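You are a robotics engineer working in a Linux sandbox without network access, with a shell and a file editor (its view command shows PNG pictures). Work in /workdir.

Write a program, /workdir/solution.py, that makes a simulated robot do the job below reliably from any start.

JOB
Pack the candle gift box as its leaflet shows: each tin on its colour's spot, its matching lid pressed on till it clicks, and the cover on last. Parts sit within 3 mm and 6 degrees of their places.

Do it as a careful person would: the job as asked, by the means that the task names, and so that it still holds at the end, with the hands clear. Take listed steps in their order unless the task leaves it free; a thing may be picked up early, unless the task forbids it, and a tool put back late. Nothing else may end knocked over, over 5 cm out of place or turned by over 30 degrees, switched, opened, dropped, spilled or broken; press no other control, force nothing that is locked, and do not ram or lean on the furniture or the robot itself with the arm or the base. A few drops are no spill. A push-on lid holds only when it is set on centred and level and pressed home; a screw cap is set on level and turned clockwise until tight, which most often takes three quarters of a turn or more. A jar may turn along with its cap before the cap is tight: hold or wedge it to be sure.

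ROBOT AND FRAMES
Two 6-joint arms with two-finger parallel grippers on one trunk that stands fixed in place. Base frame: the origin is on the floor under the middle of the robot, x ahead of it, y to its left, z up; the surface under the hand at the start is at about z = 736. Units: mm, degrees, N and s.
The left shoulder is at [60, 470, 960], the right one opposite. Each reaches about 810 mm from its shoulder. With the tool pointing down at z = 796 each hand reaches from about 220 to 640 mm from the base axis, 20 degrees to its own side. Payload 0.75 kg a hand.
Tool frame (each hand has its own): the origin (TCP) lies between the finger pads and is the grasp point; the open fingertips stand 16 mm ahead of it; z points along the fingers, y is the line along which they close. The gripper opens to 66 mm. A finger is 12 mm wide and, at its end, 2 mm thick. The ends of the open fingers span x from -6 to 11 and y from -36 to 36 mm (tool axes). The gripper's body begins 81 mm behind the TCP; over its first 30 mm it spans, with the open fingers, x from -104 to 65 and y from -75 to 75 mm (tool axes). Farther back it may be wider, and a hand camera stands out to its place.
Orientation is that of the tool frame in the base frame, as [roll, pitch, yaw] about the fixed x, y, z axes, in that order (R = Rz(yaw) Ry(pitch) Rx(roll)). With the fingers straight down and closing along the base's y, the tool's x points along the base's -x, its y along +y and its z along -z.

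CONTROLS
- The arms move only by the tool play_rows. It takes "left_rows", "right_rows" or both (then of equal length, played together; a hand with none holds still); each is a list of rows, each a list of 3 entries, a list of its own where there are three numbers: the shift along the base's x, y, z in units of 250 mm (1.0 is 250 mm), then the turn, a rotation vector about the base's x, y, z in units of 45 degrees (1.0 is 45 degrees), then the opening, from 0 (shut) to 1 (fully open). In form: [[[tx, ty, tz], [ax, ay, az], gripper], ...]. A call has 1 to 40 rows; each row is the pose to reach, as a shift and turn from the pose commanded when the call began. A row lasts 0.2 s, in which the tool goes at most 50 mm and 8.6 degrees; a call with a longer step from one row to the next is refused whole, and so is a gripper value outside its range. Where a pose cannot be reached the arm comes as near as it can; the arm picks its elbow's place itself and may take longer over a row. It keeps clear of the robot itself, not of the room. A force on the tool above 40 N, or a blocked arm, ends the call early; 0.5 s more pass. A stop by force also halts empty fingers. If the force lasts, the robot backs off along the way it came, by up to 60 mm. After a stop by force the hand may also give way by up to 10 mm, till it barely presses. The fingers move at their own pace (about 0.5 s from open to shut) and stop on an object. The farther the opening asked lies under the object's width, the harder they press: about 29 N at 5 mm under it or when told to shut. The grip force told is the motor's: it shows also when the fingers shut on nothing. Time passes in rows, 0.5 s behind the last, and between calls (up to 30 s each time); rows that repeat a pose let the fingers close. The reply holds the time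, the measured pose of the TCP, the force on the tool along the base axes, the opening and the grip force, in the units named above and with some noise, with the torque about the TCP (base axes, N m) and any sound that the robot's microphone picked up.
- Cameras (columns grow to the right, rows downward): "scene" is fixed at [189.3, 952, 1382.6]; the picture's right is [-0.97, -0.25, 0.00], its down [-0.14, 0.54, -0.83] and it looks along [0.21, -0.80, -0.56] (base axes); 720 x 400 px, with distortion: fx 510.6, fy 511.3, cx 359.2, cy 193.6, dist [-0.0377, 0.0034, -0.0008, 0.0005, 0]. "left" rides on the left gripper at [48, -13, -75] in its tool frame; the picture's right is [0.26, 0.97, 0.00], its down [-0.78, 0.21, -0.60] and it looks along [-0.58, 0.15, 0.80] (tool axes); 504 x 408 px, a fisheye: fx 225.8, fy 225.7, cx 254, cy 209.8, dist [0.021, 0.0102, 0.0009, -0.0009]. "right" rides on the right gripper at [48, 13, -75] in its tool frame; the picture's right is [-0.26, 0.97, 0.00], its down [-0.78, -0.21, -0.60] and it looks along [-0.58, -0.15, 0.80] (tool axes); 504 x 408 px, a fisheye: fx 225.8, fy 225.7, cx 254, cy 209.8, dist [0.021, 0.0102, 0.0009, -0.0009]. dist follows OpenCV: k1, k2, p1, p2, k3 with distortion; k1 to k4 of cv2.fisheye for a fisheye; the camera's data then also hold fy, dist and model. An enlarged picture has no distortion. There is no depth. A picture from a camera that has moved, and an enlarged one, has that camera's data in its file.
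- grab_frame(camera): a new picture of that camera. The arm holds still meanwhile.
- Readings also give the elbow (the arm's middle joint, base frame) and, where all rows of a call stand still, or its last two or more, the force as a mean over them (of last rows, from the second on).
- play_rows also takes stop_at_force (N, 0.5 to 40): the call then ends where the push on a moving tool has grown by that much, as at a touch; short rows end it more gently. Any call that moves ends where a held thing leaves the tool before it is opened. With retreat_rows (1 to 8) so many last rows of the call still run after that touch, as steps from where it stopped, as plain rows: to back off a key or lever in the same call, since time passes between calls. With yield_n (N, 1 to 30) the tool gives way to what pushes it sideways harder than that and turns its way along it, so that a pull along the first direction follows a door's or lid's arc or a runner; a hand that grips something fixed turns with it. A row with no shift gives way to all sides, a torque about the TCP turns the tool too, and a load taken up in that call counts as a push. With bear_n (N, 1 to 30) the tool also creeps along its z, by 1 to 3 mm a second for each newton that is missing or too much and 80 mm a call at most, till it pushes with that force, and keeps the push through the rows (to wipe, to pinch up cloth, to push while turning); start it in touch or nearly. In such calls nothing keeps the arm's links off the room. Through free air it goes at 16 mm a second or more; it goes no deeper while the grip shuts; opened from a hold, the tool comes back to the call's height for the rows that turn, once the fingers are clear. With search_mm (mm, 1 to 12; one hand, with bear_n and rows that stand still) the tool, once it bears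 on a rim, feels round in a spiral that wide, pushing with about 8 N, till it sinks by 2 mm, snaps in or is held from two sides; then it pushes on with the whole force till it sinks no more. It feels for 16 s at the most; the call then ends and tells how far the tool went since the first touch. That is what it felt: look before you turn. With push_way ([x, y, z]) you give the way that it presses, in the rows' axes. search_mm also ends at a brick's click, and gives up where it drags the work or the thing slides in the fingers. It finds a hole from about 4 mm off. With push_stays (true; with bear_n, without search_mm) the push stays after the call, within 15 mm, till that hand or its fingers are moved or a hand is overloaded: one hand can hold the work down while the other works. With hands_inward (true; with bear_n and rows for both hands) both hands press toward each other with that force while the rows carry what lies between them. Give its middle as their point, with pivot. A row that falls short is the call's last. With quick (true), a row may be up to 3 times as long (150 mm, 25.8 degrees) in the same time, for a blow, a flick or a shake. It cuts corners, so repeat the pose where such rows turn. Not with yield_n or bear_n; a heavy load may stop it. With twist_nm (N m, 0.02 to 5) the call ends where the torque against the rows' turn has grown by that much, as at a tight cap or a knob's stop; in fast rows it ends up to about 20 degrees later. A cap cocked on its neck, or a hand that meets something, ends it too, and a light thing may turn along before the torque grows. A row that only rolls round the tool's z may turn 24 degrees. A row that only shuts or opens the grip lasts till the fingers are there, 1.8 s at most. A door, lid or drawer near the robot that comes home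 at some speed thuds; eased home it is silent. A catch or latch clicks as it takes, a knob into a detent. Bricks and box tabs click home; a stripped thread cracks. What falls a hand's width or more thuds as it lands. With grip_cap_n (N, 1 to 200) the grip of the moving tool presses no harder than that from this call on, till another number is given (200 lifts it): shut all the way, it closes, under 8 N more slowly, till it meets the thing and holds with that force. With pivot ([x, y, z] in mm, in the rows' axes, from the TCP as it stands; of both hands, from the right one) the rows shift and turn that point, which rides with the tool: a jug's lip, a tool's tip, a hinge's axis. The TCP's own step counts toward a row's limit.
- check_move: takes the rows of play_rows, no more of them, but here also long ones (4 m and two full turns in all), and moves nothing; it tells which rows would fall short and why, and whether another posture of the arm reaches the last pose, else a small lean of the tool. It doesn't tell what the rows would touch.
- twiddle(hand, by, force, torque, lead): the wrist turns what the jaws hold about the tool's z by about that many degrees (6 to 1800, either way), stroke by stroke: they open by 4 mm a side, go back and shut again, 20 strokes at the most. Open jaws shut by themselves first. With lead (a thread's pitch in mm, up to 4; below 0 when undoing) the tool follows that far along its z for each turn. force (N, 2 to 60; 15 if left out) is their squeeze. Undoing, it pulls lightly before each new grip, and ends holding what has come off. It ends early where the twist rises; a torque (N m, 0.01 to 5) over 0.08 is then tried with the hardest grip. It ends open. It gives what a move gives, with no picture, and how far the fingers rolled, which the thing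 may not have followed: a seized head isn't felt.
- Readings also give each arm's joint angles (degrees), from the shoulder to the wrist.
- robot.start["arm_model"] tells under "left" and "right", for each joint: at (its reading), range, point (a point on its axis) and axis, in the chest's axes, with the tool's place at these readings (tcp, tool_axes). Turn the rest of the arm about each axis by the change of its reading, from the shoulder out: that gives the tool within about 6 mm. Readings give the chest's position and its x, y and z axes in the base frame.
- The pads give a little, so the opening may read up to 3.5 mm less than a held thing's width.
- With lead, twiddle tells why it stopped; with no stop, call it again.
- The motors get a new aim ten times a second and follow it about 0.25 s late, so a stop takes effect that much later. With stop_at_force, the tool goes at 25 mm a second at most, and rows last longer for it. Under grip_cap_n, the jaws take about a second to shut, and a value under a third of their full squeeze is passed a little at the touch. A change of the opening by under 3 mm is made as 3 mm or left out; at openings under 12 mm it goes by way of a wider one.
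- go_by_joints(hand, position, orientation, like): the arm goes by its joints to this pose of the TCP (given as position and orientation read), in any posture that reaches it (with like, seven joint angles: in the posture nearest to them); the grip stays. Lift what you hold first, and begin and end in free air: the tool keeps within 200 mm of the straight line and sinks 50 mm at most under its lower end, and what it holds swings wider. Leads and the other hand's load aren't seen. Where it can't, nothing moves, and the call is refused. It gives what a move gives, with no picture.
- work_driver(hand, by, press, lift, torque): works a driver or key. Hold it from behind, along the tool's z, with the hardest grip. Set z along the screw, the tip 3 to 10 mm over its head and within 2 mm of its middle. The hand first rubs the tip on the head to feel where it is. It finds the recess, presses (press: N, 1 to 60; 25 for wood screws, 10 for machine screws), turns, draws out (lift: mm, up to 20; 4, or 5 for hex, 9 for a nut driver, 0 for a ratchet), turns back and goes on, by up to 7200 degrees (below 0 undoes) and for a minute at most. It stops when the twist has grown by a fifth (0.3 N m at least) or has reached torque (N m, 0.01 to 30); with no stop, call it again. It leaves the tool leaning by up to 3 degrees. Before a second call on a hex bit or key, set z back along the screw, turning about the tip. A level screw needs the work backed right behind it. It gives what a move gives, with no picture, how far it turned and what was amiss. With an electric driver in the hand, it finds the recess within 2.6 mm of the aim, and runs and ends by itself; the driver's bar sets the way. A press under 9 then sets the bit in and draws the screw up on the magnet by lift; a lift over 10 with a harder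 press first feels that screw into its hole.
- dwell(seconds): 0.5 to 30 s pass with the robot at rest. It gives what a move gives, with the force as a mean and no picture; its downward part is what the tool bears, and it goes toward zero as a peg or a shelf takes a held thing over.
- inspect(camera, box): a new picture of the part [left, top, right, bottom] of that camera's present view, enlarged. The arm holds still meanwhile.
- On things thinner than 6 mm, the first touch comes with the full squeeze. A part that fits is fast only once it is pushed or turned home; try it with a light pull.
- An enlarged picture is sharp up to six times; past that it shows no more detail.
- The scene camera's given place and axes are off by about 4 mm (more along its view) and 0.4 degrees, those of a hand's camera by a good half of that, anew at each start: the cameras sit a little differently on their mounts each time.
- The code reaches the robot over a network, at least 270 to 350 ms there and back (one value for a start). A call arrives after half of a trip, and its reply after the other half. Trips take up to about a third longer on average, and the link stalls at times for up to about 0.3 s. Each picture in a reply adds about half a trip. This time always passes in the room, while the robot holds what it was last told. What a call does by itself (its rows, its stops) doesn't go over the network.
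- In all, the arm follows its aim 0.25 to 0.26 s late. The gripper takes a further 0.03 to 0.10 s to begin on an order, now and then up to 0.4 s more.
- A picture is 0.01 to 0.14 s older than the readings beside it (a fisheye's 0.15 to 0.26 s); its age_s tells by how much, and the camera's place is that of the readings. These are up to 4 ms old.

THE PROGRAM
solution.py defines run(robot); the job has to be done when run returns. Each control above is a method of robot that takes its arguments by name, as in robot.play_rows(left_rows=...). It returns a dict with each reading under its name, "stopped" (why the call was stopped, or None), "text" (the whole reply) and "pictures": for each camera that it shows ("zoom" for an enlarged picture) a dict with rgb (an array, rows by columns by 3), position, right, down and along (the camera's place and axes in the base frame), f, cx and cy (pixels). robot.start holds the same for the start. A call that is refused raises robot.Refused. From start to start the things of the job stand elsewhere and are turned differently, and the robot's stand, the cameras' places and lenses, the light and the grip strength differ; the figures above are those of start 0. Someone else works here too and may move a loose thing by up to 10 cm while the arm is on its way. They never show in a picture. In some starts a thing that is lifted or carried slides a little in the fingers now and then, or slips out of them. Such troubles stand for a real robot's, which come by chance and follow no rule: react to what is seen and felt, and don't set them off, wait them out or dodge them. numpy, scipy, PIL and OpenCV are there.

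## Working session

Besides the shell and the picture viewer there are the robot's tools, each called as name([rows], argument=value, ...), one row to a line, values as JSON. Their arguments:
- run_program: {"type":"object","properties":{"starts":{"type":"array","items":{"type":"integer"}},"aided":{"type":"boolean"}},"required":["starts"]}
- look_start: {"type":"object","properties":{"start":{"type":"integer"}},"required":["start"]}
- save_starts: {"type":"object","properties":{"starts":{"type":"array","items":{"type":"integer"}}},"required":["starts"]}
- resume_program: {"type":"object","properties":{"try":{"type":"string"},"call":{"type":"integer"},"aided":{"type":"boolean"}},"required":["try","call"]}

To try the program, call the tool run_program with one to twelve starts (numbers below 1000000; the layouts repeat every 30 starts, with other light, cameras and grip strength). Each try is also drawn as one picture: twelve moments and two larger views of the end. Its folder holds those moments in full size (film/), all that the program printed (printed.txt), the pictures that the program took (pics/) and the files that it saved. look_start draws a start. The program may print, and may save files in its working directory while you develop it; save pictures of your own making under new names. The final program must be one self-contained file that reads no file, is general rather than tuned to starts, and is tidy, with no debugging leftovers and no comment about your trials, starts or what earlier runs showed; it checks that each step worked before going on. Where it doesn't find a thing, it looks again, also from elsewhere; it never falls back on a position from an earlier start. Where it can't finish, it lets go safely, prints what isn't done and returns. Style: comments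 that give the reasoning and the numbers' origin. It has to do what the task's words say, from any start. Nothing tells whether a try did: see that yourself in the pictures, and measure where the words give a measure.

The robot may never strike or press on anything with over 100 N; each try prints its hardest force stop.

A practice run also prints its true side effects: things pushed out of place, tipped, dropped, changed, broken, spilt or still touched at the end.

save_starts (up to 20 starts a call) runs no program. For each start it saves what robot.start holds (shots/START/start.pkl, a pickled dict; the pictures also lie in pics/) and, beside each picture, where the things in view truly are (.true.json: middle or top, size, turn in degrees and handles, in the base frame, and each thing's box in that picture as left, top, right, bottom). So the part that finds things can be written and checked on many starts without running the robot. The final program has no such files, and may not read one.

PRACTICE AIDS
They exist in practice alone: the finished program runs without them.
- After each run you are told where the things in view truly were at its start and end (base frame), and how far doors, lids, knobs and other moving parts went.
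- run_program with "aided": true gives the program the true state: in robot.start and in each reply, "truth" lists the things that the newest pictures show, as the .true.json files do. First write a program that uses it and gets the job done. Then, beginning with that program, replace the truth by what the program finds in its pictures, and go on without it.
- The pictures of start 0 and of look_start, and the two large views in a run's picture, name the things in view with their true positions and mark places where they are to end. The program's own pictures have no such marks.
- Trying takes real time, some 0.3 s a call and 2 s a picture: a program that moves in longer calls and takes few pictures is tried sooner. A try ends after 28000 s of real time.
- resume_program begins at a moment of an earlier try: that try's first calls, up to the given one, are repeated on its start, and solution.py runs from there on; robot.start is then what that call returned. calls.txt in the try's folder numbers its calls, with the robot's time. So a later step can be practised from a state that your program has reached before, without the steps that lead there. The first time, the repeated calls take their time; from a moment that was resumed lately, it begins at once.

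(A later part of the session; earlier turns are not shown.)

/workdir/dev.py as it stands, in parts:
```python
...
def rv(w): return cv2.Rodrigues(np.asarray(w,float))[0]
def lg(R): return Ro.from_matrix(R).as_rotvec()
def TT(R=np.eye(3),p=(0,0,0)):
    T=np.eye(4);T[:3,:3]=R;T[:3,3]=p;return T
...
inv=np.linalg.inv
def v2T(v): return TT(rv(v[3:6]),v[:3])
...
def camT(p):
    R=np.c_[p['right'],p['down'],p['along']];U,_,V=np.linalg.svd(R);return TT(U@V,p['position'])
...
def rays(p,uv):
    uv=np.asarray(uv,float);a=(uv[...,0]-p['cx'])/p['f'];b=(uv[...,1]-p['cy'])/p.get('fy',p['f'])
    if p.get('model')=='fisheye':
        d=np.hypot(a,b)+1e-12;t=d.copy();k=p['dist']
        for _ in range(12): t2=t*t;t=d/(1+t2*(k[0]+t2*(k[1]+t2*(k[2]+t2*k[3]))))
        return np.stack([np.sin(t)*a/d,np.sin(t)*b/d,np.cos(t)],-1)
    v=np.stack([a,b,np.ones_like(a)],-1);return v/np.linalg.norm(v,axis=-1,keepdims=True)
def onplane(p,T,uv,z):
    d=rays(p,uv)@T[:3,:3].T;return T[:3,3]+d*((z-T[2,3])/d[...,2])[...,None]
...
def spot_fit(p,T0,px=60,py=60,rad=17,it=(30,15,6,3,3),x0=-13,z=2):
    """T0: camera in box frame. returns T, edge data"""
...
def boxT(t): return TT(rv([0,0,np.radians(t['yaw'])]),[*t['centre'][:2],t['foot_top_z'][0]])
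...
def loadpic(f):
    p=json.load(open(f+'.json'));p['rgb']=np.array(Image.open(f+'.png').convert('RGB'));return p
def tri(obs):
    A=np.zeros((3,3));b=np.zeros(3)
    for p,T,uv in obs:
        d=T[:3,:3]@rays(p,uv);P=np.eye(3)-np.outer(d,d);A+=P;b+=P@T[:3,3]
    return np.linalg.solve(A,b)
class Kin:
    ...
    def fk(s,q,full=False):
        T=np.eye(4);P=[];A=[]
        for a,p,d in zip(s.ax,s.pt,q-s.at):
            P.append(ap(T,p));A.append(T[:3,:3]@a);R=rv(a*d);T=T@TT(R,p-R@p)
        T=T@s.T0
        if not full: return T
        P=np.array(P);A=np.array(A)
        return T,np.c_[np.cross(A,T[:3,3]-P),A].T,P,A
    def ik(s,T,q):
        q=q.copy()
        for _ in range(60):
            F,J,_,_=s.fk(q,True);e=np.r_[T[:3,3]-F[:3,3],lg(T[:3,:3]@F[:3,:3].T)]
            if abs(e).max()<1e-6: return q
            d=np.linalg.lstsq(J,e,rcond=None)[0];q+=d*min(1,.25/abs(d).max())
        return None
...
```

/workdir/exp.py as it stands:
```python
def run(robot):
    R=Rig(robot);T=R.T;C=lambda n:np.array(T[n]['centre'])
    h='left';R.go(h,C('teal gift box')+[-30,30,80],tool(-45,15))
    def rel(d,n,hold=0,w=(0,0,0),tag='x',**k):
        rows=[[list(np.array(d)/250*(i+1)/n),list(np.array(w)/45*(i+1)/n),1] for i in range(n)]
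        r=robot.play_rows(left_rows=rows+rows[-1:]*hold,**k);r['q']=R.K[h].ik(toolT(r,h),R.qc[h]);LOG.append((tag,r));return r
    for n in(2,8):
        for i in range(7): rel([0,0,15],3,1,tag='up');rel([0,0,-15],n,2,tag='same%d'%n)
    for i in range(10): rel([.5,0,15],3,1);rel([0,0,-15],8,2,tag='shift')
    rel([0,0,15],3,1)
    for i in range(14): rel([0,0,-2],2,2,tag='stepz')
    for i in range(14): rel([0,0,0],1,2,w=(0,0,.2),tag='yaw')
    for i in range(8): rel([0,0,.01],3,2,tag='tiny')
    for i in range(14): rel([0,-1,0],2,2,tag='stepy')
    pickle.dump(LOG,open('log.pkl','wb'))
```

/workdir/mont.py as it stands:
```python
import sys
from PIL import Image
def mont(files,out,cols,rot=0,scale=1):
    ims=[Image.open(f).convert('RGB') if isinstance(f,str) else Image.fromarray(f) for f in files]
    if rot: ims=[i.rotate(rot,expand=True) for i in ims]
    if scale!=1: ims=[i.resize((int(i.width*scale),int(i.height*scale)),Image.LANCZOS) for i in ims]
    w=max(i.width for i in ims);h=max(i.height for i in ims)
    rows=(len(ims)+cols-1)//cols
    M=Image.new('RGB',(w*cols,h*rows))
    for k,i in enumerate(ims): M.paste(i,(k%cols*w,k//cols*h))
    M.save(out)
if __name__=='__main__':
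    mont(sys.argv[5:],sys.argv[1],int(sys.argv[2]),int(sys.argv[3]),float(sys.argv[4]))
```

```bash
cd /workdir
cat > a7.py <<'E'
from dev import *
for run,hs in(('005_start17',('left','right')),('004_start1',('left','right')),('004_start3',('left','right')),('004_start5',('left','right'))):
  L=pickle.load(open(f'runs/{run}/log.pkl','rb'))
  for h in hs:
    K=Kin(L[0][1],h);T0=K.fk(K.at);R0=np.diag([-1.,1,-1]);wr=T0[:3,3]-200*T0[:3,2]
    S=[r for k,r in L if 'qc' in r and r['h']==h]
    dp=wr+200*R0[:,2]-T0[:3,3];dR=T0[:3,:3].T@R0
    E=[];TAU=[]
    for r in S:
        F=K.fk(r['qc']);qc=K.ik(TT(F[:3,:3]@dR,F[:3,3]+dp),r['qc'])
        if qc is None or r['q'] is None or abs(r['q'][4])<.4:continue
        J=K.fk(r['q'],True)[1];J[:3]/=1000
        E.append(qc-r['q']);TAU.append(J.T@np.r_[r[h+'_ft_force'],r[h+'_wrist_torque']])
    E=np.array(E);TAU=np.array(TAU)
    print(run,h,'mean',np.degrees(E.mean(0)),'sd',np.degrees(E.std(0)),'kp',np.array([np.polyfit(E[:,j],TAU[:,j],1)[0] for j in range(6)]).round(),'corr',np.array([np.corrcoef(E[:,j],TAU[:,j])[0,1] for j in range(6)]))
E
python3 a7.py
```

```text
005_start17 left mean [ 0.11  0.58 -1.39 -0.12 -0.98  0.44] sd [0.25 0.63 0.36 0.18 0.23 0.24] kp [-29. -45. -68. -13. -14.  -5.] corr [-0.38 -0.73 -0.59 -0.37 -0.15 -0.45]
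005_start17 right mean [-0.01 -0.06 -1.09  0.17 -0.57 -0.01] sd [0.28 0.65 0.36 0.25 0.24 0.37] kp [-34. -34. -94.   2. -17.  -5.] corr [-0.61 -0.64 -0.69  0.07 -0.13 -0.62]
004_start1 left mean [ 0.02  0.66 -0.78 -0.39 -1.15  0.54] sd [0.3  0.58 1.06 0.75 0.72 0.81] kp [  2. -25. -42.   1.  40.  -0.] corr [ 0.03 -0.49 -0.71  0.07  0.65 -0.02]
004_start1 right mean [ 0.04  0.21 -0.94  0.06 -0.83  0.25] sd [0.22 0.71 0.67 0.52 0.47 0.71] kp [ 18. -20. -50.   1.   8.  -1.] corr [ 0.24 -0.45 -0.56  0.13  0.09 -0.32]
004_start3 left mean [-0.    0.97 -1.38 -0.3  -0.81  0.52] sd [0.44 0.69 1.22 0.76 0.9  0.95] kp [-13. -17. -36.   2.  34.  -1.] corr [-0.26 -0.38 -0.77  0.14  0.79 -0.3 ]
004_start3 right mean [ 0.06  0.61 -1.5   0.21 -0.74  0.2 ] sd [0.19 0.73 0.84 0.28 0.57 0.38] kp [ 40. -18. -57.  -2.  38.  -3.] corr [ 0.54 -0.35 -0.76 -0.12  0.51 -0.49]
004_start5 left mean [-0.03  0.74 -1.32 -0.19 -0.75  0.4 ] sd [0.26 0.7  1.05 0.54 0.79 0.65] kp [  4. -15. -38.   6.  31.  -2.] corr [ 0.05 -0.38 -0.74  0.39  0.62 -0.46]
004_start5 right mean [ 0.1   0.62 -1.74  0.14 -0.53  0.12] sd [0.22 0.82 1.28 0.35 0.64 0.48] kp [ -9. -15. -32.   2.  36.  -3.] corr [-0.1  -0.34 -0.59  0.09  0.49 -0.51]
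```

```bash
cd /workdir; cat > a7.py <<'E'
from dev import *
for run,hs in(('004_start1',('left','right')),('004_start3',('left','right')),('004_start5',('left','right'))):
  L=pickle.load(open(f'runs/{run}/log.pkl','rb'))
  for h in hs:
    K=Kin(L[0][1],h);T0=K.fk(K.at);R0=np.diag([-1.,1,-1])
    S=[r for k,r in L if 'qc' in r and r['h']==h];D=[]
    for a,r in zip(S,S[1:]):
        if r['q'] is None: continue
        A,F=K.fk(a['qc']),K.fk(r['qc']);W,J,P,Ax=K.fk(r['q'],True)
        d=np.linalg.solve(J,np.r_[F[:3,3]-A[:3,3],lg(F[:3,:3]@A[:3,:3].T)])
        g=np.cross(Ax,W[:3,3]-120*W[:3,2]-P)[:,2]/500
        Jm=J.copy();Jm[:3]/=1000
        D.append((F,W,J,np.clip(d/.025,-1,1),g,Jm.T@np.r_[r[h+'_ft_force'],r[h+'_wrist_torque']]))
    def res(v,raw=False):
        o=[]
        for F,W,J,s,g,tau in D:
            e=np.degrees(np.linalg.solve(J,np.r_[F[:3,3]+v[:3]-W[:3,3],lg(F[:3,:3]@rv(np.radians(v[3:6]))@W[:3,:3].T)]))
            o.append(e if raw else e-v[6:12]*s-v[12:18]*g)
        return np.array(o) if raw else np.r_[np.ravel(o),v[12:]*.01]
    s=least_squares(res,np.zeros(18),loss='soft_l1',f_scale=.2);v=s.x
    E=np.radians(res(v,True));TAU=np.array([d[5] for d in D]);G=np.array([d[4] for d in D])
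    print(run,h,'off',v[:6],'exp',np.degrees(lg(T0[:3,:3].T@R0)),'f',v[6:12],'g',v[12:],'\n    res',np.median(abs(s.fun[:-6].reshape(-1,6)),0),'kp',np.array([np.linalg.lstsq(np.c_[E[:,j],G[:,j],G[:,0]*0+1],TAU[:,j],rcond=None)[0][0] for j in range(6)]).round())
E
python3 a7.py
```

```text
004_start1 left off [ 0.77 -0.27  7.85  0.84 -0.94  0.14] exp [ 0.87 -1.02 -0.11] f [0.16 0.61 0.43 0.09 0.02 0.1 ] g [-0.    1.3   0.29  3.45  1.77  0.17] 
    res [0.15 0.18 0.18 0.14 0.23 0.17] kp [-15. -33. -86.   1.  13.  -1.]
004_start1 right off [-0.35  0.59  9.16 -1.09 -0.59  0.01] exp [-1.   -0.68  0.28] f [0.21 0.73 0.29 0.1  0.08 0.3 ] g [ 0.    1.38  0.48 -0.8  -0.62  0.09] 
    res [0.13 0.25 0.27 0.14 0.21 0.26] kp [ 16. -22. -34.   0. -33.  -3.]
004_start3 left off [-0.97  0.67  7.53  0.97 -0.88  0.1 ] exp [ 0.98 -0.81 -0.19] f [0.26 0.61 0.52 0.19 0.02 0.38] g [ 0.    1.31  0.27  3.49  6.67 -0.3 ] 
    res [0.15 0.19 0.34 0.22 0.2  0.27] kp [-29. -29. -49.  -1.  15.  -1.]
004_start3 right off [ 1.59  0.68  9.08 -1.01 -0.87  0.11] exp [-1.07 -0.8   0.35] f [0.09 0.76 0.38 0.11 0.2  0.26] g [ 0.    1.05  1.43  5.04 -0.08 -0.02] 
    res [0.11 0.13 0.3  0.09 0.24 0.13] kp [ 20. -20. -75.  -6.  19.  -5.]
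004_start5 left off [-0.02 -0.29  7.96  0.85 -0.94  0.01] exp [ 0.8  -0.91 -0.21] f [0.13 0.61 0.41 0.11 0.04 0.24] g [-0.    1.18  0.64  2.41  1.31 -0.08] 
    res [0.11 0.18 0.17 0.09 0.14 0.22] kp [-31. -24. -63.  -0.  52.  -4.]
004_start5 right off [ 1.35  1.52  7.04 -1.08 -0.75  0.01] exp [-1.12 -0.69  0.19] f [0.15 0.7  0.44 0.12 0.12 0.23] g [0.   0.8  1.8  5.1  2.07 0.09] 
    res [0.12 0.17 0.23 0.11 0.15 0.16] kp [-15. -26. -68.   0.  66.  -4.]
```

```bash
cd /workdir
cat > a2.py <<'E'
from dev import *
P=lambda n:loadpic(f'runs/002_start0/pics/{n:03d}_zoom')
o=lambda n,uv:(P(n),camT(P(n)),uv)
def ht(n,b,t,z=736):
    B=onplane(*o(n,b),z);return least_squares(lambda h:(onplane(*o(n,t),z+h[0])-B)[:2],[10]).x
print('rack h',ht(9,(502,1190-798),(503,1180-798)),'cover h',ht(9,(286,1174-798),(283,1142-798)))
c=np.array([onplane(*o(9,(u,v-798)),748) for u,v in[(381,1160),(503,1180),(548,1002),(441,990)]]);print(c,c.mean(0),np.linalg.norm(c-np.roll(c,1,0),axis=1))
L=pickle.load(open('runs/003_start4/log.pkl','rb'));Z=[r['pictures']['zoom'] for k,r in L if k=='zoom']
C=boxT([t for t in L[0][1]['truth'] if 'cover' in t['name']][0])
u=lambda x,y:(503-x%504,503-y%504)
a,b=Z[-2],Z[-1];Ta,Tb=inv(C)@camT(a),inv(C)@camT(b)
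print('ribbon',onplane(b,Tb,[u(1153,1510),u(1229,1510),u(1131,1147),u(1130,1185)],40))
print('loop',onplane(a,Ta,[u(634,1217),u(657,1246),u(678,1232),u(650,1190),u(779,1141),u(815,1175),u(824,1186)],60))
print('knot',onplane(a,Ta,[u(708,1187),u(727,1179),u(760,1222),u(740,1234)],54),onplane(a,Ta,[u(757,1243),u(735,1253),u(665,1277),u(805,1215)],41))
# finger corners by mirror symmetry
M=v2T(np.r_[48.94,-13.03,-76.2,np.radians([-31.16,-24.,72.47])]);Mm=np.diag([1.,-1,1,1])@M
for n,f,g in[('tip+x',(613,197),(892,268)),('tip-x',(630,165),(894,232))]:
    print(n,tri([(a,M,u(*g)),(a,Mm,u(*f))]))
def ony(uv,y):
    d=M[:3,:3]@rays(a,uv);return M[:3,3]+d*(y-M[1,3])/d[1]
print(ony(u(892,268),-33),ony(u(894,232),-33),ony(u(1000,0),-33),ony(u(1007,182),-33));print(ony(u(613,197),33),ony(u(630,165),33),ony(u(598,0),33),ony(u(504,98),33))
from mont import mont
r=pickle.load(open('shots/3/start.pkl','rb'));L=pickle.load(open('runs/005_start17/log.pkl','rb'));p=[r for k,r in L if k=='pic'][-1]['pictures']['right']
g=lambda i:(255*(i/255.)**.55).astype(np.uint8)
mont([g(Z[0]['rgb']),g(r['pictures']['left']['rgb']),g(p['rgb'])],'tmp/a.png',3,180)
E
python3 a2.py
```

```text
rack h [12.38] cover h [37.66]
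[[424.11 510.35 748.  ]
 [325.52 504.25 748.  ]
 [337.67 303.74 748.  ]
 [441.02 313.23 748.  ]] [382.08 407.89 748.  ] [197.85  98.78 200.87 103.79]
ribbon [[-85.16   8.85  40.  ]
 [-80.86  -7.3   40.  ]
 [  5.14  57.06  40.  ]
 [ -9.69  50.37  40.  ]]
loop [[-32.35   0.81  60.  ]
 [-30.1  -10.33  60.  ]
 [-23.87  -8.86  60.  ]
 [-25.49   7.69  60.  ]
 [ 17.94   8.58  60.  ]
 [ 19.95  -8.75  60.  ]
 [ 19.84 -13.5   60.  ]]
knot [[ -8.51   5.98  54.  ]
 [ -1.9    6.26  54.  ]
 [ -0.81 -12.42  54.  ]
 [ -7.78 -13.35  54.  ]] [[ -0.16 -11.18  41.  ]
 [ -7.81 -11.14  41.  ]
 [-29.12  -8.79  41.  ]
 [ 19.21  -9.22  41.  ]]
tip+x [ 10.8  -32.52  14.19]
tip-x [  2.02 -32.33  14.07]
[ 10.03 -33.    16.48] [  0.97 -33.    17.36] [ -9.66 -33.   -38.71] [ 19.33 -33.   -35.91]
[10.23 33.   15.08] [ 0.8 33.  15.2] [ -8.89  33.   -27.  ] [ 18.43  33.   -29.48]
```

View /workdir/tmp/a.png

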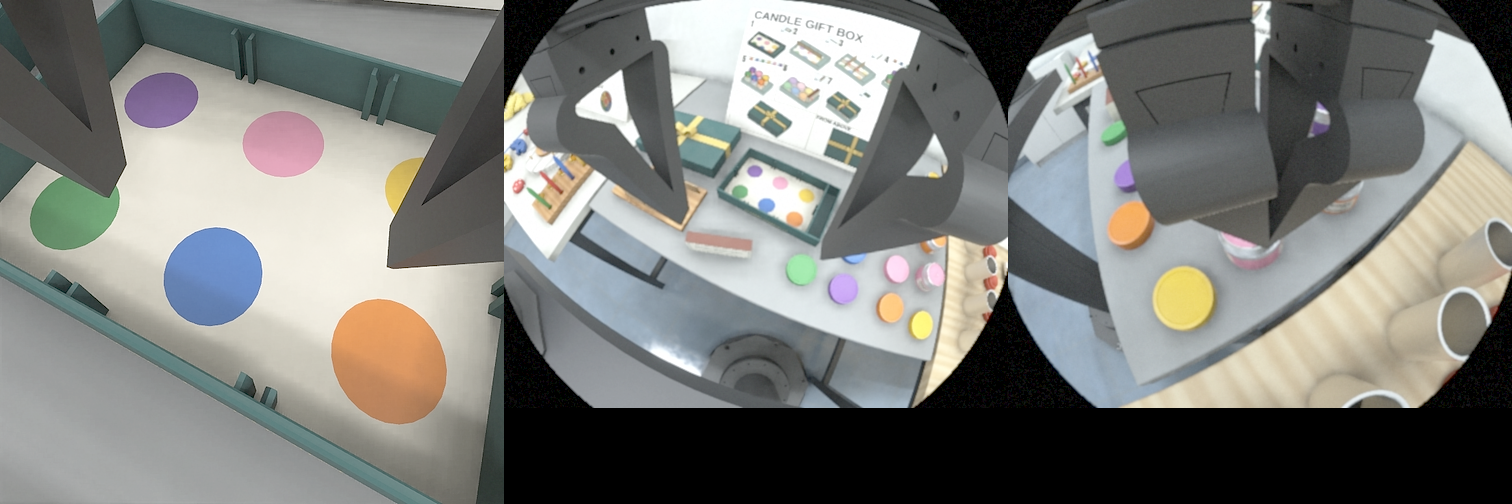

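```bash
cd /workdir; mkdir -p src; cat > src/00_head.py <<'E'
"""Pack the candle gift box."""
import itertools

import cv2
import numpy as np
from numpy import degrees, radians
from numpy.linalg import inv, norm
from scipy.spatial import ConvexHull
from scipy.spatial.transform import Rotation

HANDS = ("left", "right")
UP = np.array([0.0, 0.0, 1.0])


E
cat > src/10_geom.py <<'E'
# ---------------------------------------------------------------- poses
# A pose is a 4 x 4 matrix in mm; a twist is [shift in mm, rotation vector].

def rot(vector):
    return cv2.Rodrigues(np.asarray(vector, float))[0]


def rotvec(matrix):
    return Rotation.from_matrix(matrix).as_rotvec()


def pose(position=(0, 0, 0), matrix=None):
    T = np.eye(4)
    T[:3, 3] = position
    if matrix is not None:
        T[:3, :3] = matrix
    return T


def flat(x, y, z=0.0, yaw=0.0):
    """A level pose; yaw in degrees."""
    return pose((x, y, z), rot(UP * radians(yaw)))


def yaw_of(T):
    return degrees(np.arctan2(T[1, 0], T[0, 0]))


def tilt_of(T):
    return degrees(np.arccos(np.clip(T[2, 2], -1, 1)))


def wrap(angle, period=360):
    return (angle + period / 2) % period - period / 2


def apply(T, points):
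    return np.asarray(points, float) @ T[:3, :3].T + T[:3, 3]


def raised(T, height):
    return pose(UP * height) @ T


def twist_to(A, B):
    """The twist, in base axes, that takes pose A to pose B."""
    return np.r_[B[:3, 3] - A[:3, 3], rotvec(B[:3, :3] @ A[:3, :3].T)]


def twisted(T, twist):
    return pose(T[:3, 3] + twist[:3], rot(twist[3:]) @ T[:3, :3])


def unit(v):
    return v / (norm(v, axis=-1, keepdims=True) + 1e-12)


def squared_up(matrix):
    """The rotation nearest to a matrix that was given with few digits."""
    u, _, v = np.linalg.svd(matrix)
    return u @ v


# ---------------------------------------------------------------- pictures

class Picture:
    """A hand camera's picture, fisheye or enlarged."""

    def __init__(self, hand, data):
        self.hand = hand
        self.rgb = np.asarray(data["rgb"], np.float32)
        self.focal = np.array([data["f"], data.get("fy", data["f"])], float)
        self.centre = np.array([data["cx"], data["cy"]], float)
        self.k = data["dist"] if data.get("model") == "fisheye" else None
        axes = np.c_[data["right"], data["down"], data["along"]]
        self.read = pose(data["position"], squared_up(axes))

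    def _stretch(self, angle):
        a, k = angle * angle, self.k
        return 1 + a * (k[0] + a * (k[1] + a * (k[2] + a * k[3])))

    def project(self, points):
        """Pixels of points given in the camera's frame."""
        side = norm(points[..., :2], axis=-1) + 1e-9
        # Beyond 1.45 rad nothing is in view, and the lens formula folds back.
        angle = np.minimum(np.arctan2(side, points[..., 2]), 1.45)
        radius = np.tan(angle) if self.k is None else angle * self._stretch(angle)
        return self.centre + self.focal * points[..., :2] * (radius / side)[..., None]

    def rays(self, pixels):
        xy = (pixels - self.centre) / self.focal
        radius = norm(xy, axis=-1, keepdims=True) + 1e-9
        angle = np.arctan(radius)
        if self.k is not None:
            for _ in range(6):
                angle = np.minimum(radius / self._stretch(angle), 1.6)
        return np.concatenate([xy * np.sin(angle) / radius, np.cos(angle)], -1)

    def shows(self, pixels):
        """Whether pixels lie in the frame and in the fisheye's lit circle."""
        size = np.array(self.rgb.shape[1::-1])
        inside = ((pixels > 2) & (pixels < size - 3)).all(-1)
        if self.k is not None:
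            inside &= norm(pixels - size / 2, axis=-1) < size[0] / 2 - 10
        return inside

    def colours(self, pixels):
        """Colours at a two-dimensional array of pixels."""
        return cv2.remap(self.rgb, pixels.astype(np.float32), None, cv2.INTER_LINEAR,
                         borderMode=cv2.BORDER_REPLICATE)


E
cat > src/20_solids.py <<'E'
# ---------------------------------------------------------------- solids
# Things are modelled from convex solids, so that both their edges and the
# colours on either side of an edge can be foretold for any view.

# Colours of faces that look upward, read from the hand cameras' pictures. The
# fourth number tells how far the brightness can be trusted: bare metal mirrors.
PAINT = {
    "orange": (235, 125, 45, 1), "blue": (55, 105, 195, 1), "green": (65, 155, 80, 1),
    "yellow": (228, 188, 50, 1), "pink": (228, 140, 178, 1), "purple": (125, 72, 178, 1),
    "table": (135, 138, 142, 1), "teal": (44, 82, 82, 1), "cream": (215, 208, 190, 1),
    "card": (178, 146, 100, 1), "wood": (178, 122, 72, 1), "gold": (205, 172, 72, 1),
    "brown": (140, 86, 76, 1), "paper": (215, 207, 188, 1), "metal": (215, 218, 222, 0.3),
    "finger": (48, 46, 45, 1), "groove": (95, 62, 36, 1), "blind": (0, 0, 0, 0),
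}
EDGE_STEP = 2.5  # mm between the points tried along an edge


class Hull:
    """The convex hull of some corners."""

    def __init__(self, corners, paint):
        self.corners, self.paint = np.asarray(corners, float), PAINT[paint]
        hull = ConvexHull(self.corners)
        self.planes = np.unique(hull.equations.round(6), axis=0)
        pairs = {tuple(sorted(set(hull.simplices[i]) & set(hull.simplices[j])))
                 for i, near in enumerate(hull.neighbors) for j in near
                 if hull.equations[i, :3] @ hull.equations[j, :3] < 0.97}
        points, ways = [], []
        for a, b in self.corners[sorted(pairs)]:
            n = max(1, int(norm(b - a) / EDGE_STEP + 0.37))
            points.append(a + (b - a) * ((np.arange(n) + 0.5) / n)[:, None])
            ways.append(np.tile(unit(b - a), (n, 1)))
        self.points, self.ways = np.vstack(points), np.vstack(ways)

    def edges(self, eye):
        return self.points, self.ways

    def hit(self, eye, rays):
        """Distance along each ray (inf for a miss) and the normal there."""
        slope = rays @ self.planes[:, :3].T
        slope[slope == 0] = 1e-12
        t = -(self.planes[:, :3] @ eye + self.planes[:, 3]) / slope
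        entries = np.where(slope < 0, t, -np.inf)
        enter, leave = entries.max(1), np.where(slope > 0, t, np.inf).min(1)
        return (np.where((enter < leave) & (enter > 0), enter, np.inf),
                self.planes[entries.argmax(1), :3])


def block(xs, ys, zs, paint):
    return Hull(list(itertools.product(xs, ys, zs)), paint)


class Drum:
    """An upright cylinder."""

    def __init__(self, radius, zs, paint, at=(0, 0)):
        self.radius, self.zs, self.at, self.paint = radius, zs, np.r_[at, 0.0], PAINT[paint]
        a = np.linspace(0, 2 * np.pi, 56, endpoint=False)
        ring = np.c_[np.cos(a), np.sin(a), 0 * a]
        self.corners = np.vstack([self.at + radius * ring + UP * z for z in zs])
        self.ways = np.tile(np.cross(UP, ring), (2, 1))

    def edges(self, eye):
        """The two rims, and the two lines where the side turns out of view."""
        x, y, _ = eye - self.at
        half = np.arccos(min(1.0, self.radius / (np.hypot(x, y) + 1e-9)))
        heights = np.linspace(*self.zs, 6)[1:-1]
        sides = [self.at + (self.radius * np.cos(a), self.radius * np.sin(a), z)
                 for a in np.arctan2(y, x) + np.array([-half, half]) for z in heights]
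        return np.vstack([self.corners, sides]), np.vstack([self.ways, [UP] * len(sides)])

    def hit(self, eye, rays):
        o = eye - self.at
        a = rays[:, 0] ** 2 + rays[:, 1] ** 2 + 1e-12
        b = rays[:, :2] @ o[:2]
        square = b * b - a * (o[:2] @ o[:2] - self.radius ** 2)
        root = np.sqrt(np.maximum(square, 0))
        low, high = ((z - o[2]) / (rays[:, 2] + 1e-12) for z in self.zs)
        wall, cap = (-b - root) / a, np.minimum(low, high)
        enter, leave = np.maximum(wall, cap), np.minimum((root - b) / a, np.maximum(low, high))
        normal = np.where((cap > wall)[:, None], -np.sign(rays[:, 2:]) * UP,
                          (o + rays * wall[:, None]) * (1, 1, 0) / self.radius)
        return np.where((square > 0) & (enter < leave) & (enter > 0), enter, np.inf), normal


E
cat > shapes_dev.py <<'E'
COLOURS=("orange","blue","green","yellow","pink","purple")
G=dict(bx=106.,by=62.5,bh=33.,ix0=-103.3,ix1=76.8,px0=79.5,px1=103.5,iy=60.,fz=2.5,sx=-13.3,sp=60.,sr=16.8,rg=2.,rt=2.,rd=5.,rh=30.,rc=2.,ph=33.,
 tr=26.,nr=24.,wr=22.7,th=40.,sh=29.,l0=3.,l1=22.5,lr=26.,lh=13.8,
 cx=110.5,cy=67.,ch=38.,rw=8.,kx=5.,ky=10.,kh=52.,bwx=29.,bwy=8.,bwh=57.,
 mx=55.,my=10.,mh=42.,dl=88.5,ds=58.5,dh=28.,dt=1.5,nw=2.,nd=14.,kx_=100.,ky_=51.,kz=12.,gw=2.3,ge=1.5,
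 f0=10.4,f1=0.,f2=15.,f3=1.5,f4=0.,f5=15.,f6=1.8,f7=18.,f8=0.,f9=-15.,f10=2.,f11=12.,f12=18.)
def shapes(g):
    globals().update(g)
    S={}
    cell={c:(sx+sp*i,sp/2*j) for c,(i,j) in zip(COLOURS,[(1,-1),(0,-1),(-1,-1),(1,1),(0,1),(-1,1)])}
    b=[block((-bx,bx),(s*iy,s*by),(0,bh),'teal') for s in(-1,1)]
    b+=[block(x,(-iy,iy),(0,h),'teal') for x,h in(((-bx,ix0),bh),((ix1,px0),ph),((px1,bx),bh))]
    b+=[block((ix0,ix1),(-iy,iy),(0,fz),'cream'),block((px0,px1),(-iy,iy),(0,fz),'teal')]
    b+=[Drum(sr,(fz-.5,fz+.02),c,cell[c]) for c in COLOURS]
    for s in(-1,1):
        prof=[(s*rg,fz),(s*(rg+rt),fz),(s*(rg+rt),rh),(s*rg,rh-rc)]
        for xs in((ix0,ix0+rd),(ix1-rd,ix1)): b.append(Hull([(x,u,z) for x in xs for u,z in prof],'teal'))
        for x in(sx-sp/2,sx+sp/2):
            for t in(-1,1): b.append(Hull([(x+u,t*y,z) for y in(iy,iy-rd) for u,z in prof],'teal'))
    S['box']=b
    for c in COLOURS:
        S[c+' tin']=[Drum(tr-.05,(0,sh),'metal'),Drum(nr,(sh,th),'metal'),Drum(tr,(l0,l1),c),Drum(wr,(th-1,th+.02),c)]
        S[c+' lid']=[Drum(lr,(0,lh),c)]
    S['cover']=[block((-cx,cx),(-cy,cy),(0,ch),'teal'),block((-cx-.1,cx+.1),(-rw,rw),(0,ch+.1),'gold'),block((-rw,rw),(-cy-.1,cy+.1),(0,ch+.1),'gold'),block((-bwx-2,bwx+2),(-ky-1,ky+1),(ch,bwh+1),'blind')]
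    S['matchbox']=[block((-mx,mx),(-my,my),(0,mh-.05),'paper'),block((-mx,mx),(-my,my),(mh-.05,mh),'brown')]
    S['long']=[block(x,(-dt,dt),(0,h),'card') for x,h in(((-dl,-30-nw),dh),((-30+nw,30-nw),dh),((30+nw,dl),dh),((-35,35),nd))]
    S['short']=[block(x,(-dt,dt),(z,dh),'card') for x,z in(((-ds,-nw),0),((nw,ds),0),((-nw,nw),nd))]
    S['rack']=[block((-kx_,kx_),(-ky_,ky_),(0,kz),'wood')]+[block((-l-ge,l+ge),(y-gw,y+gw),(kz-1,kz+.02),'groove') for l,y in((dl,36),(ds,0),(ds,-36))]
    for s in(-1,1):
        m=np.array([1,s,1])
        tip=[(f0,f1,f2),(f3,f4,f5),(f0,f6,f2),(f3,f6,f5),(f7,f8,-25),(f9,f10,-25),(f12,f11,-25),(f9,f11,-25)]
        up=[(x,y,z) for z,xs,ys in((-22,(-22,19),(0,13)),(-40,(-36,27),(-.5,22)),(-54,(-36,27),(-1,22)),(-82,(-26,20),(-1,23))) for x in xs for y in ys]
        S['finger%d'%s]=[Hull(tip*m,'finger'),Hull(up*m,'blind')]
    return S
E
cat > src/40_world.py <<'E'
# ---------------------------------------------------------------- the estimate

def spread(x, y, z, rx, ry, rz):
    """Standard deviations of a pose, in mm and degrees."""
    return np.r_[x, y, z, radians([rx, ry, rz])]


class Body:
    """A rigid thing whose pose, in its parent's frame, is being estimated."""

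    def __init__(self, name, solids, parent, local, index=None):
        self.name, self.solids, self.parent, self.local = name, solids, parent, local
        self.index = index
        self.known = True
        if solids:
            corners = np.vstack([s.corners for s in solids])
            self.low, self.high = corners.min(0), corners.max(0)
            self.middle = (self.low + self.high) / 2
            self.bounds = block(*zip(self.low, self.high), "blind")

    @property
    def pose(self):
        return self.local if self.parent is None else self.parent.pose @ self.local

    def lineage(self):
        return [self] + (self.parent.lineage() if self.parent else [])

    def sensitivity(self, points, pulls):
        """How far points move along pulls (both in base axes) for each unknown."""
        T = self.pose
        return np.c_[pulls @ T[:3, :3], np.cross(points - T[:3, 3], pulls) @ T[:3, :3]]

    def correct(self, change):
        self.local = self.local @ pose(change[:3], rot(change[3:]))


PROFILE_STEP = 0.8                                  # px
PROFILE = (np.arange(10) - 4.5) * PROFILE_STEP      # across an edge
WINDOW = np.exp(-0.5 * (PROFILE / 2.4) ** 2)
WINDOW /= WINDOW.sum()
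BLUR = np.exp(-0.5 * ((PROFILE[:, None] - PROFILE) / 0.85) ** 2)
BLUR /= BLUR.sum(1, keepdims=True)
# Brightness and two colour differences. Colour weighs more: shadows keep it.
FEATURES = np.array([[1 / 3, 1 / 3, 1 / 3], [1.1, -1.1, 0], [0.55, 0.55, -1.1]], np.float32).T


class World:
    """One Kalman filter over the arms' errors and the poses of all things."""

    def __init__(self):
        self.cov = np.zeros((0, 0))
        self.nodes = []
        self.table = self.add("table", [], None, flat(0, 0, TABLE_Z), spread(0, 0, 9, 0, 0, 0))

    def enrol(self, node, deviations):
        n = len(self.cov)
        self.cov = np.pad(self.cov, (0, len(deviations)))
        node.index = np.arange(n, len(self.cov))
        self.loosen(node, deviations)
        self.nodes.append(node)
        return node

    def add(self, name, solids, parent, local, deviations):
        return self.enrol(Body(name, solids, parent, local), deviations)

    def loosen(self, node, deviations):
        self.cov[node.index, node.index] += np.square(deviations)

    def put(self, body, parent, deviations, local=None):
        """Start a body's estimate afresh, under a new parent."""
        body.local = inv(parent.pose) @ body.pose if local is None else local
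        body.parent, body.known = parent, True
        self.cov[body.index, :] = self.cov[:, body.index] = 0
        self.loosen(body, deviations)

    def bodies(self):
        return [n for n in self.nodes if n.solids and n.known]

    def cast(self, eye, rays, bodies=None):
        """Distance and paint of what each ray meets first."""
        depth = (self.table.local[2, 3] - eye[2]) / np.minimum(rays[:, 2], -1e-3)
        paint = np.tile(np.array(PAINT["table"], float), (len(rays), 1))
        for body in self.bodies() if bodies is None else bodies:
            T = body.pose
            origin, ways = apply(inv(T), eye), rays @ T[:3, :3]
            near = np.flatnonzero(body.bounds.hit(origin, ways)[0] < depth)
            if not len(near):
                continue
            ways = ways[near]
            for solid in body.solids:
                t, normal = solid.hit(origin, ways)
                first = t < depth[near]
                met = near[first]
                depth[met], paint[met] = t[first], solid.paint
                # Upright faces are about 0.65 times as bright as level ones.
                paint[met, :3] *= (0.65 + 0.35 * np.maximum(normal[first] @ T[2, :3], 0))[:, None]
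        return depth, paint

    def foretell(self, picture, camera):
        """The edge points that should show, each with the colours across it."""
        eye, to_camera = camera[:3, 3], inv(camera)
        bodies = self.bodies()
        points, ways, owner = [], [], []
        for i, body in enumerate(bodies):
            T = body.pose
            origin = apply(inv(T), eye)
            for solid in body.solids:
                p, w = solid.edges(origin)
                points.append(apply(T, p))
                ways.append(w @ T[:3, :3].T)
                owner.append(np.full(len(p), i))
        points, ways, owner = np.vstack(points), np.vstack(ways), np.concatenate(owner)
        pixels = picture.project(apply(to_camera, points))
        keep = np.flatnonzero(picture.shows(pixels))
        distance = norm(points[keep] - eye, axis=1)
        keep = keep[self.cast(eye, unit(points[keep] - eye))[0] > distance - 0.4]
        along = picture.project(apply(to_camera, points[keep] + 0.1 * ways[keep])) - pixels[keep]
        across = unit(along)[:, ::-1] * (1, -1)
        # One point for each 4 px square and direction is all that a picture can tell apart.
        sector = np.arctan2(across[:, 1], across[:, 0]) % np.pi // (np.pi / 3)
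        cell = np.c_[pixels[keep] // 4, sector] @ (1, 1000, 1000000)
        order = np.random.default_rng(0).permutation(len(keep))
        once = order[np.unique(cell[order], return_index=True)[1]]
        keep, across = keep[once], across[once]
        line = pixels[keep, None] + across[:, None] * PROFILE[:, None]
        paint = self.cast(eye, picture.rays(line).reshape(-1, 3) @ camera[:3, :3].T)[1]
        paint = paint.reshape(len(keep), len(PROFILE), 4)
        trust = paint[..., 3].min(1)
        gain = np.c_[trust, np.ones((len(keep), 2))][:, None]
        look = paint[..., :3] @ FEATURES
        look /= (look[..., 0] @ WINDOW + 15)[:, None, None]
        half = len(PROFILE) // 2
        good = (trust > 0) & (norm(((look[:, half] - look[:, half - 1]) * gain[:, 0]), axis=1) > 0.2)
        keep = keep[good]
        return dict(number=keep, points=points[keep], pixels=pixels[keep], across=across[good],
                    look=BLUR @ look[good], gain=gain[good],
                    owners={b: owner[keep] == i for i, b in enumerate(bodies)
                            if (owner[keep] == i).any()})

    @staticmethod
    def match(picture, edges, reach):
        """For each edge point, its four best matches within reach: offsets (px), scores."""
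        steps, width = int(reach / PROFILE_STEP) + 1, len(PROFILE)
        places = (np.arange(2 * steps + width) - steps - (width - 1) / 2) * PROFILE_STEP
        across = edges["across"][:, None]
        line = edges["pixels"][:, None] + across * places[:, None]
        along = across[..., ::-1] * (1, -1)
        seen = sum(picture.colours(line + along * s) for s in (-1, 0, 1)) / 3 @ FEATURES
        band = np.zeros((2 * steps + 1, len(places)), np.float32)
        for i in range(len(band)):
            band[i, i:i + width] = WINDOW
        mean = band @ seen
        level = mean[..., 0] + 15
        power = (np.maximum(band @ seen ** 2 - mean ** 2, 0) * edges["gain"] ** 2).sum(2) / level ** 2
        tint = WINDOW @ edges["look"]
        shape = (edges["look"] - tint[:, None]) * edges["gain"]
        size = np.sqrt((shape ** 2).sum(2) @ WINDOW)[:, None]
        kernel = (shape * edges["gain"] * WINDOW[:, None]).astype(np.float32)
        product = sum(seen[:, i:i + len(band)] @ kernel[:, i, :, None] for i in range(width))[..., 0]
        likeness = np.maximum(product, 0) / level / size / np.sqrt(power + (0.22 * size) ** 2)
        off_colour = norm(mean[..., 1:] / level[..., None] - tint[:, None, 1:], axis=2)
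        allowed = 0.16 + 0.3 * norm(tint[:, 1:], axis=1, keepdims=True)
        score = likeness ** 4 * np.exp(-0.5 * (off_colour / allowed) ** 2)
        score *= picture.shows(line[:, width // 2:width // 2 + len(band)])
        # The edge lies where the plain correlation peaks; a parabola gives the fraction.
        a, b, c = product[:, :-2], product[:, 1:-1], product[:, 2:]
        score = score[:, 1:-1] * ((b > a) & (b >= c))
        offset = np.arange(1 - steps, steps) + np.clip(
            0.5 * (c - a) / np.maximum(2 * b - a - c, 1e-9), -0.5, 0.5)
        best = np.argsort(-score, 1)[:, :4]
        return (np.take_along_axis(offset, best, 1) * PROFILE_STEP,
                np.take_along_axis(score, best, 1))

    def jacobian(self, picture, lens, edges):
        """Pixels that each edge point moves across its edge, for each unknown."""
        camera, points = lens.pose, edges["points"]
        local = apply(inv(camera), points)
        pulls = np.stack([((picture.project(local + 0.01 * e) - edges["pixels"])
                           * edges["across"]).sum(1) / 0.01 for e in np.eye(3)], 1)
        pulls = pulls @ camera[:3, :3].T
        J = np.zeros((len(points), len(self.cov)))
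        for body, own in edges["owners"].items():
            for node in body.lineage():
                J[np.ix_(own, node.index)] += node.sensitivity(points[own], pulls[own])
        for node in lens.lineage():
            J[:, node.index] -= node.sensitivity(points, pulls)
        return J

    def shift(self, change):
        for node in self.nodes:
            node.correct(change[node.index])

    def observe(self, picture, lens):
        """Fit the estimate to a picture. Gives (points foretold, share found) for each body."""
        values, vectors = np.linalg.eigh(self.cov)
        root = (vectors * np.sqrt(np.maximum(values, 0)))[:, values > 1e-13]
        identity = np.eye(root.shape[1])
        state = np.zeros(len(identity))
        for attempt in range(4):
            edges = self.foretell(picture, lens.pose)
            if len(edges["points"]) < 5:
                return {}
            J = self.jacobian(picture, lens, edges) @ root
            doubt = norm(J, axis=1)
            widths = np.clip(1.2 * doubt, 1.0, (14, 4, 2, 2)[attempt])
            offsets, scores = self.match(picture, edges, 2 * widths.max() + 2)
            # Points of one body share their errors: count each body as 40 points at most.
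            share = np.ones(len(J))
            for own in edges["owners"].values():
                share[own] = min(1.0, 40 / own.sum())
            step = np.zeros_like(state)
            # Matches are weighed by their nearness, ever more narrowly.
            while True:
                miss = offsets - (J @ step)[:, None]
                vote = scores * np.exp(-0.5 * (miss / np.maximum(widths, 0.7)[:, None]) ** 2)
                total = vote.sum(1) + 1e-12
                weight = share * total / (total + 0.25) / np.maximum(0.5, 0.6 * widths) ** 2
                information = identity + J.T @ (J * weight[:, None])
                step = np.linalg.solve(information,
                                       J.T @ (weight * (vote * offsets).sum(1) / total) - state)
                if widths.max() < 0.5:
                    break
                widths = widths * 0.8
            state += step
            self.shift(root @ step)
            if np.abs(J @ step).max() < 2.5:
                break
        self.cov = root @ inv(information) @ root.T
        miss = offsets - (J @ step)[:, None]
        found = ((np.abs(miss) < 1.1) & (scores > 0.2)).any(1)
        self.last = (edges, offsets, scores, miss, found)  # DEV
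        return {b: (int(own.sum()), found[own].mean()) for b, own in edges["owners"].items()}


E
cat > vis.py <<'E'
import os;os.environ['OPENBLAS_NUM_THREADS']='1'
import pickle,time,json
for f in('00_head','10_geom','20_solids','40_world'): exec(open(f'/workdir/src/{f}.py').read())
exec(open('/workdir/shapes_dev.py').read())
TABLE_Z=738
np.set_printoptions(suppress=True,precision=2,linewidth=200)
from mont import mont
MOUNT={'left':pose((48.94,-13.03,-76.2),rot(radians([-31.16,-24.,72.47]))),'right':pose((46.88,11.58,-74.51),rot(radians([-25.68,-33.39,100.83])))}
def overlay(pic,W,sc=2):
    e,off,s,miss,found=W.last
    im=cv2.resize(pic.rgb.astype(np.uint8),None,fx=sc,fy=sc,interpolation=cv2.INTER_CUBIC)
    for p,f in zip(e['pixels']+e['across']*(off-miss)[:,:1],found): cv2.circle(im,tuple(((p+.5)*sc-.5).round().astype(int)),1,(0,255,0) if f else(255,0,0),-1)
    return im
def truthworld(truth,S,sig=.4):
    W=World();tz=truth[0]['foot_top_z'][0];W.table.local[2,3]=tz;W.cov[2,2]=.1
    sh=[]
    for t in truth:
        n=t['name'];k={'teal gift box':'box','teal box cover':'cover','long matchbox':'matchbox','long divider':'long','short divider':'short'}.get(n) or n.split()[0]+(' lid' if 'lid' in n else ' tin')
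        T=flat(*t['centre'][:2],t['foot_top_z'][0]-tz,t['yaw'])
        W.add(k,S[k],W.table,T,spread(sig,sig,.4,1,0,.4) if 'divider' in n else spread(sig,sig,0,0,0,.4))
        if 'divider' in n: sh.append(T)
    W.add('rack',S['rack'],W.table,flat(*np.mean(sh,0)[:2,3],0,yaw_of(sh[0])),spread(.5,.5,0,0,0,.4))
    return W
E
cat > b1.py <<'E'
from vis import *
S=shapes(G);ims=[]
for run,sel in(('003_start4',(2,3,16,19,24)),('005_start17',(5,))):
  L=pickle.load(open(f'runs/{run}/log.pkl','rb'));h='left' if '003' in run else 'right'
  W=truthworld(L[0][1]['truth'],S)
  tool=W.add('tool',[],None,np.eye(4),np.zeros(6));lens=W.add('lens',[],tool,MOUNT[h],spread(1.5,1.5,1.5,.2,.2,.2))
  for s in(-1,1): W.add('finger%d'%s,S['finger%d'%s],tool,pose((0,33*s,0)),spread(0,.1,0,0,0,0))
  ps=[r['pictures'].get(h) or r['pictures']['zoom'] for k,r in L if r['pictures']];ps=[p for p in ps if p['position'][1]>-900]
  for i,p in enumerate(ps):
    pic=Picture(h,p);tool.local=pic.read@inv(MOUNT[h]);R=tool.local;W.cov[tool.index]=0;W.cov[:,tool.index]=0;W.loosen(tool,spread(5,5,5,2,2,2))
    t=time.time();o=W.observe(pic,lens);d=twist_to(R,tool.pose)
    if i in sel: ims.append(overlay(pic,W,1.3));print(i,round(time.time()-t,2),d[:3],degrees(d[3:]),{b.name:(n,round(float(f),2)) for b,(n,f) in o.items() if n>40})
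mont(ims,'tmp/a.png',3,180)
E
python3 b1.py
```

```text
2 0.25 [ 2.34  2.44 -2.02] [ 2.48 -0.8  -1.14] {'box': (714, 0.78), 'cover': (112, 0.81), 'rack': (50, 0.54)}
3 0.19 [ 2.28  3.84 -2.93] [ 1.24 -1.25 -1.32] {'box': (697, 0.58)}
16 0.18 [ 0.8   1.58 -0.96] [ 1.66 -2.73 -1.57] {'long': (85, 0.84), 'short': (89, 0.47), 'cover': (213, 0.67), 'rack': (246, 0.68)}
19 0.13 [ 0.05 -2.21 -2.05] [-1.59 -1.49 -1.51] {'box': (43, 1.0), 'long': (139, 0.76), 'short': (69, 0.54), 'cover': (89, 0.65), 'rack': (225, 0.72)}
24 0.15 [ 0.24 -0.55 -0.22] [ 2.23 -2.9  -1.38] {'box': (78, 0.85), 'long': (56, 0.61), 'cover': (333, 0.55), 'rack': (174, 0.05)}
5 0.15 [ 2.43 -4.71 -4.87] [ 0.46  0.45 -4.06] {'pink tin': (88, 0.35), 'yellow tin': (44, 0.7), 'orange tin': (55, 0.38), 'pink lid': (67, 1.0), 'yellow lid': (67, 1.0)}
```

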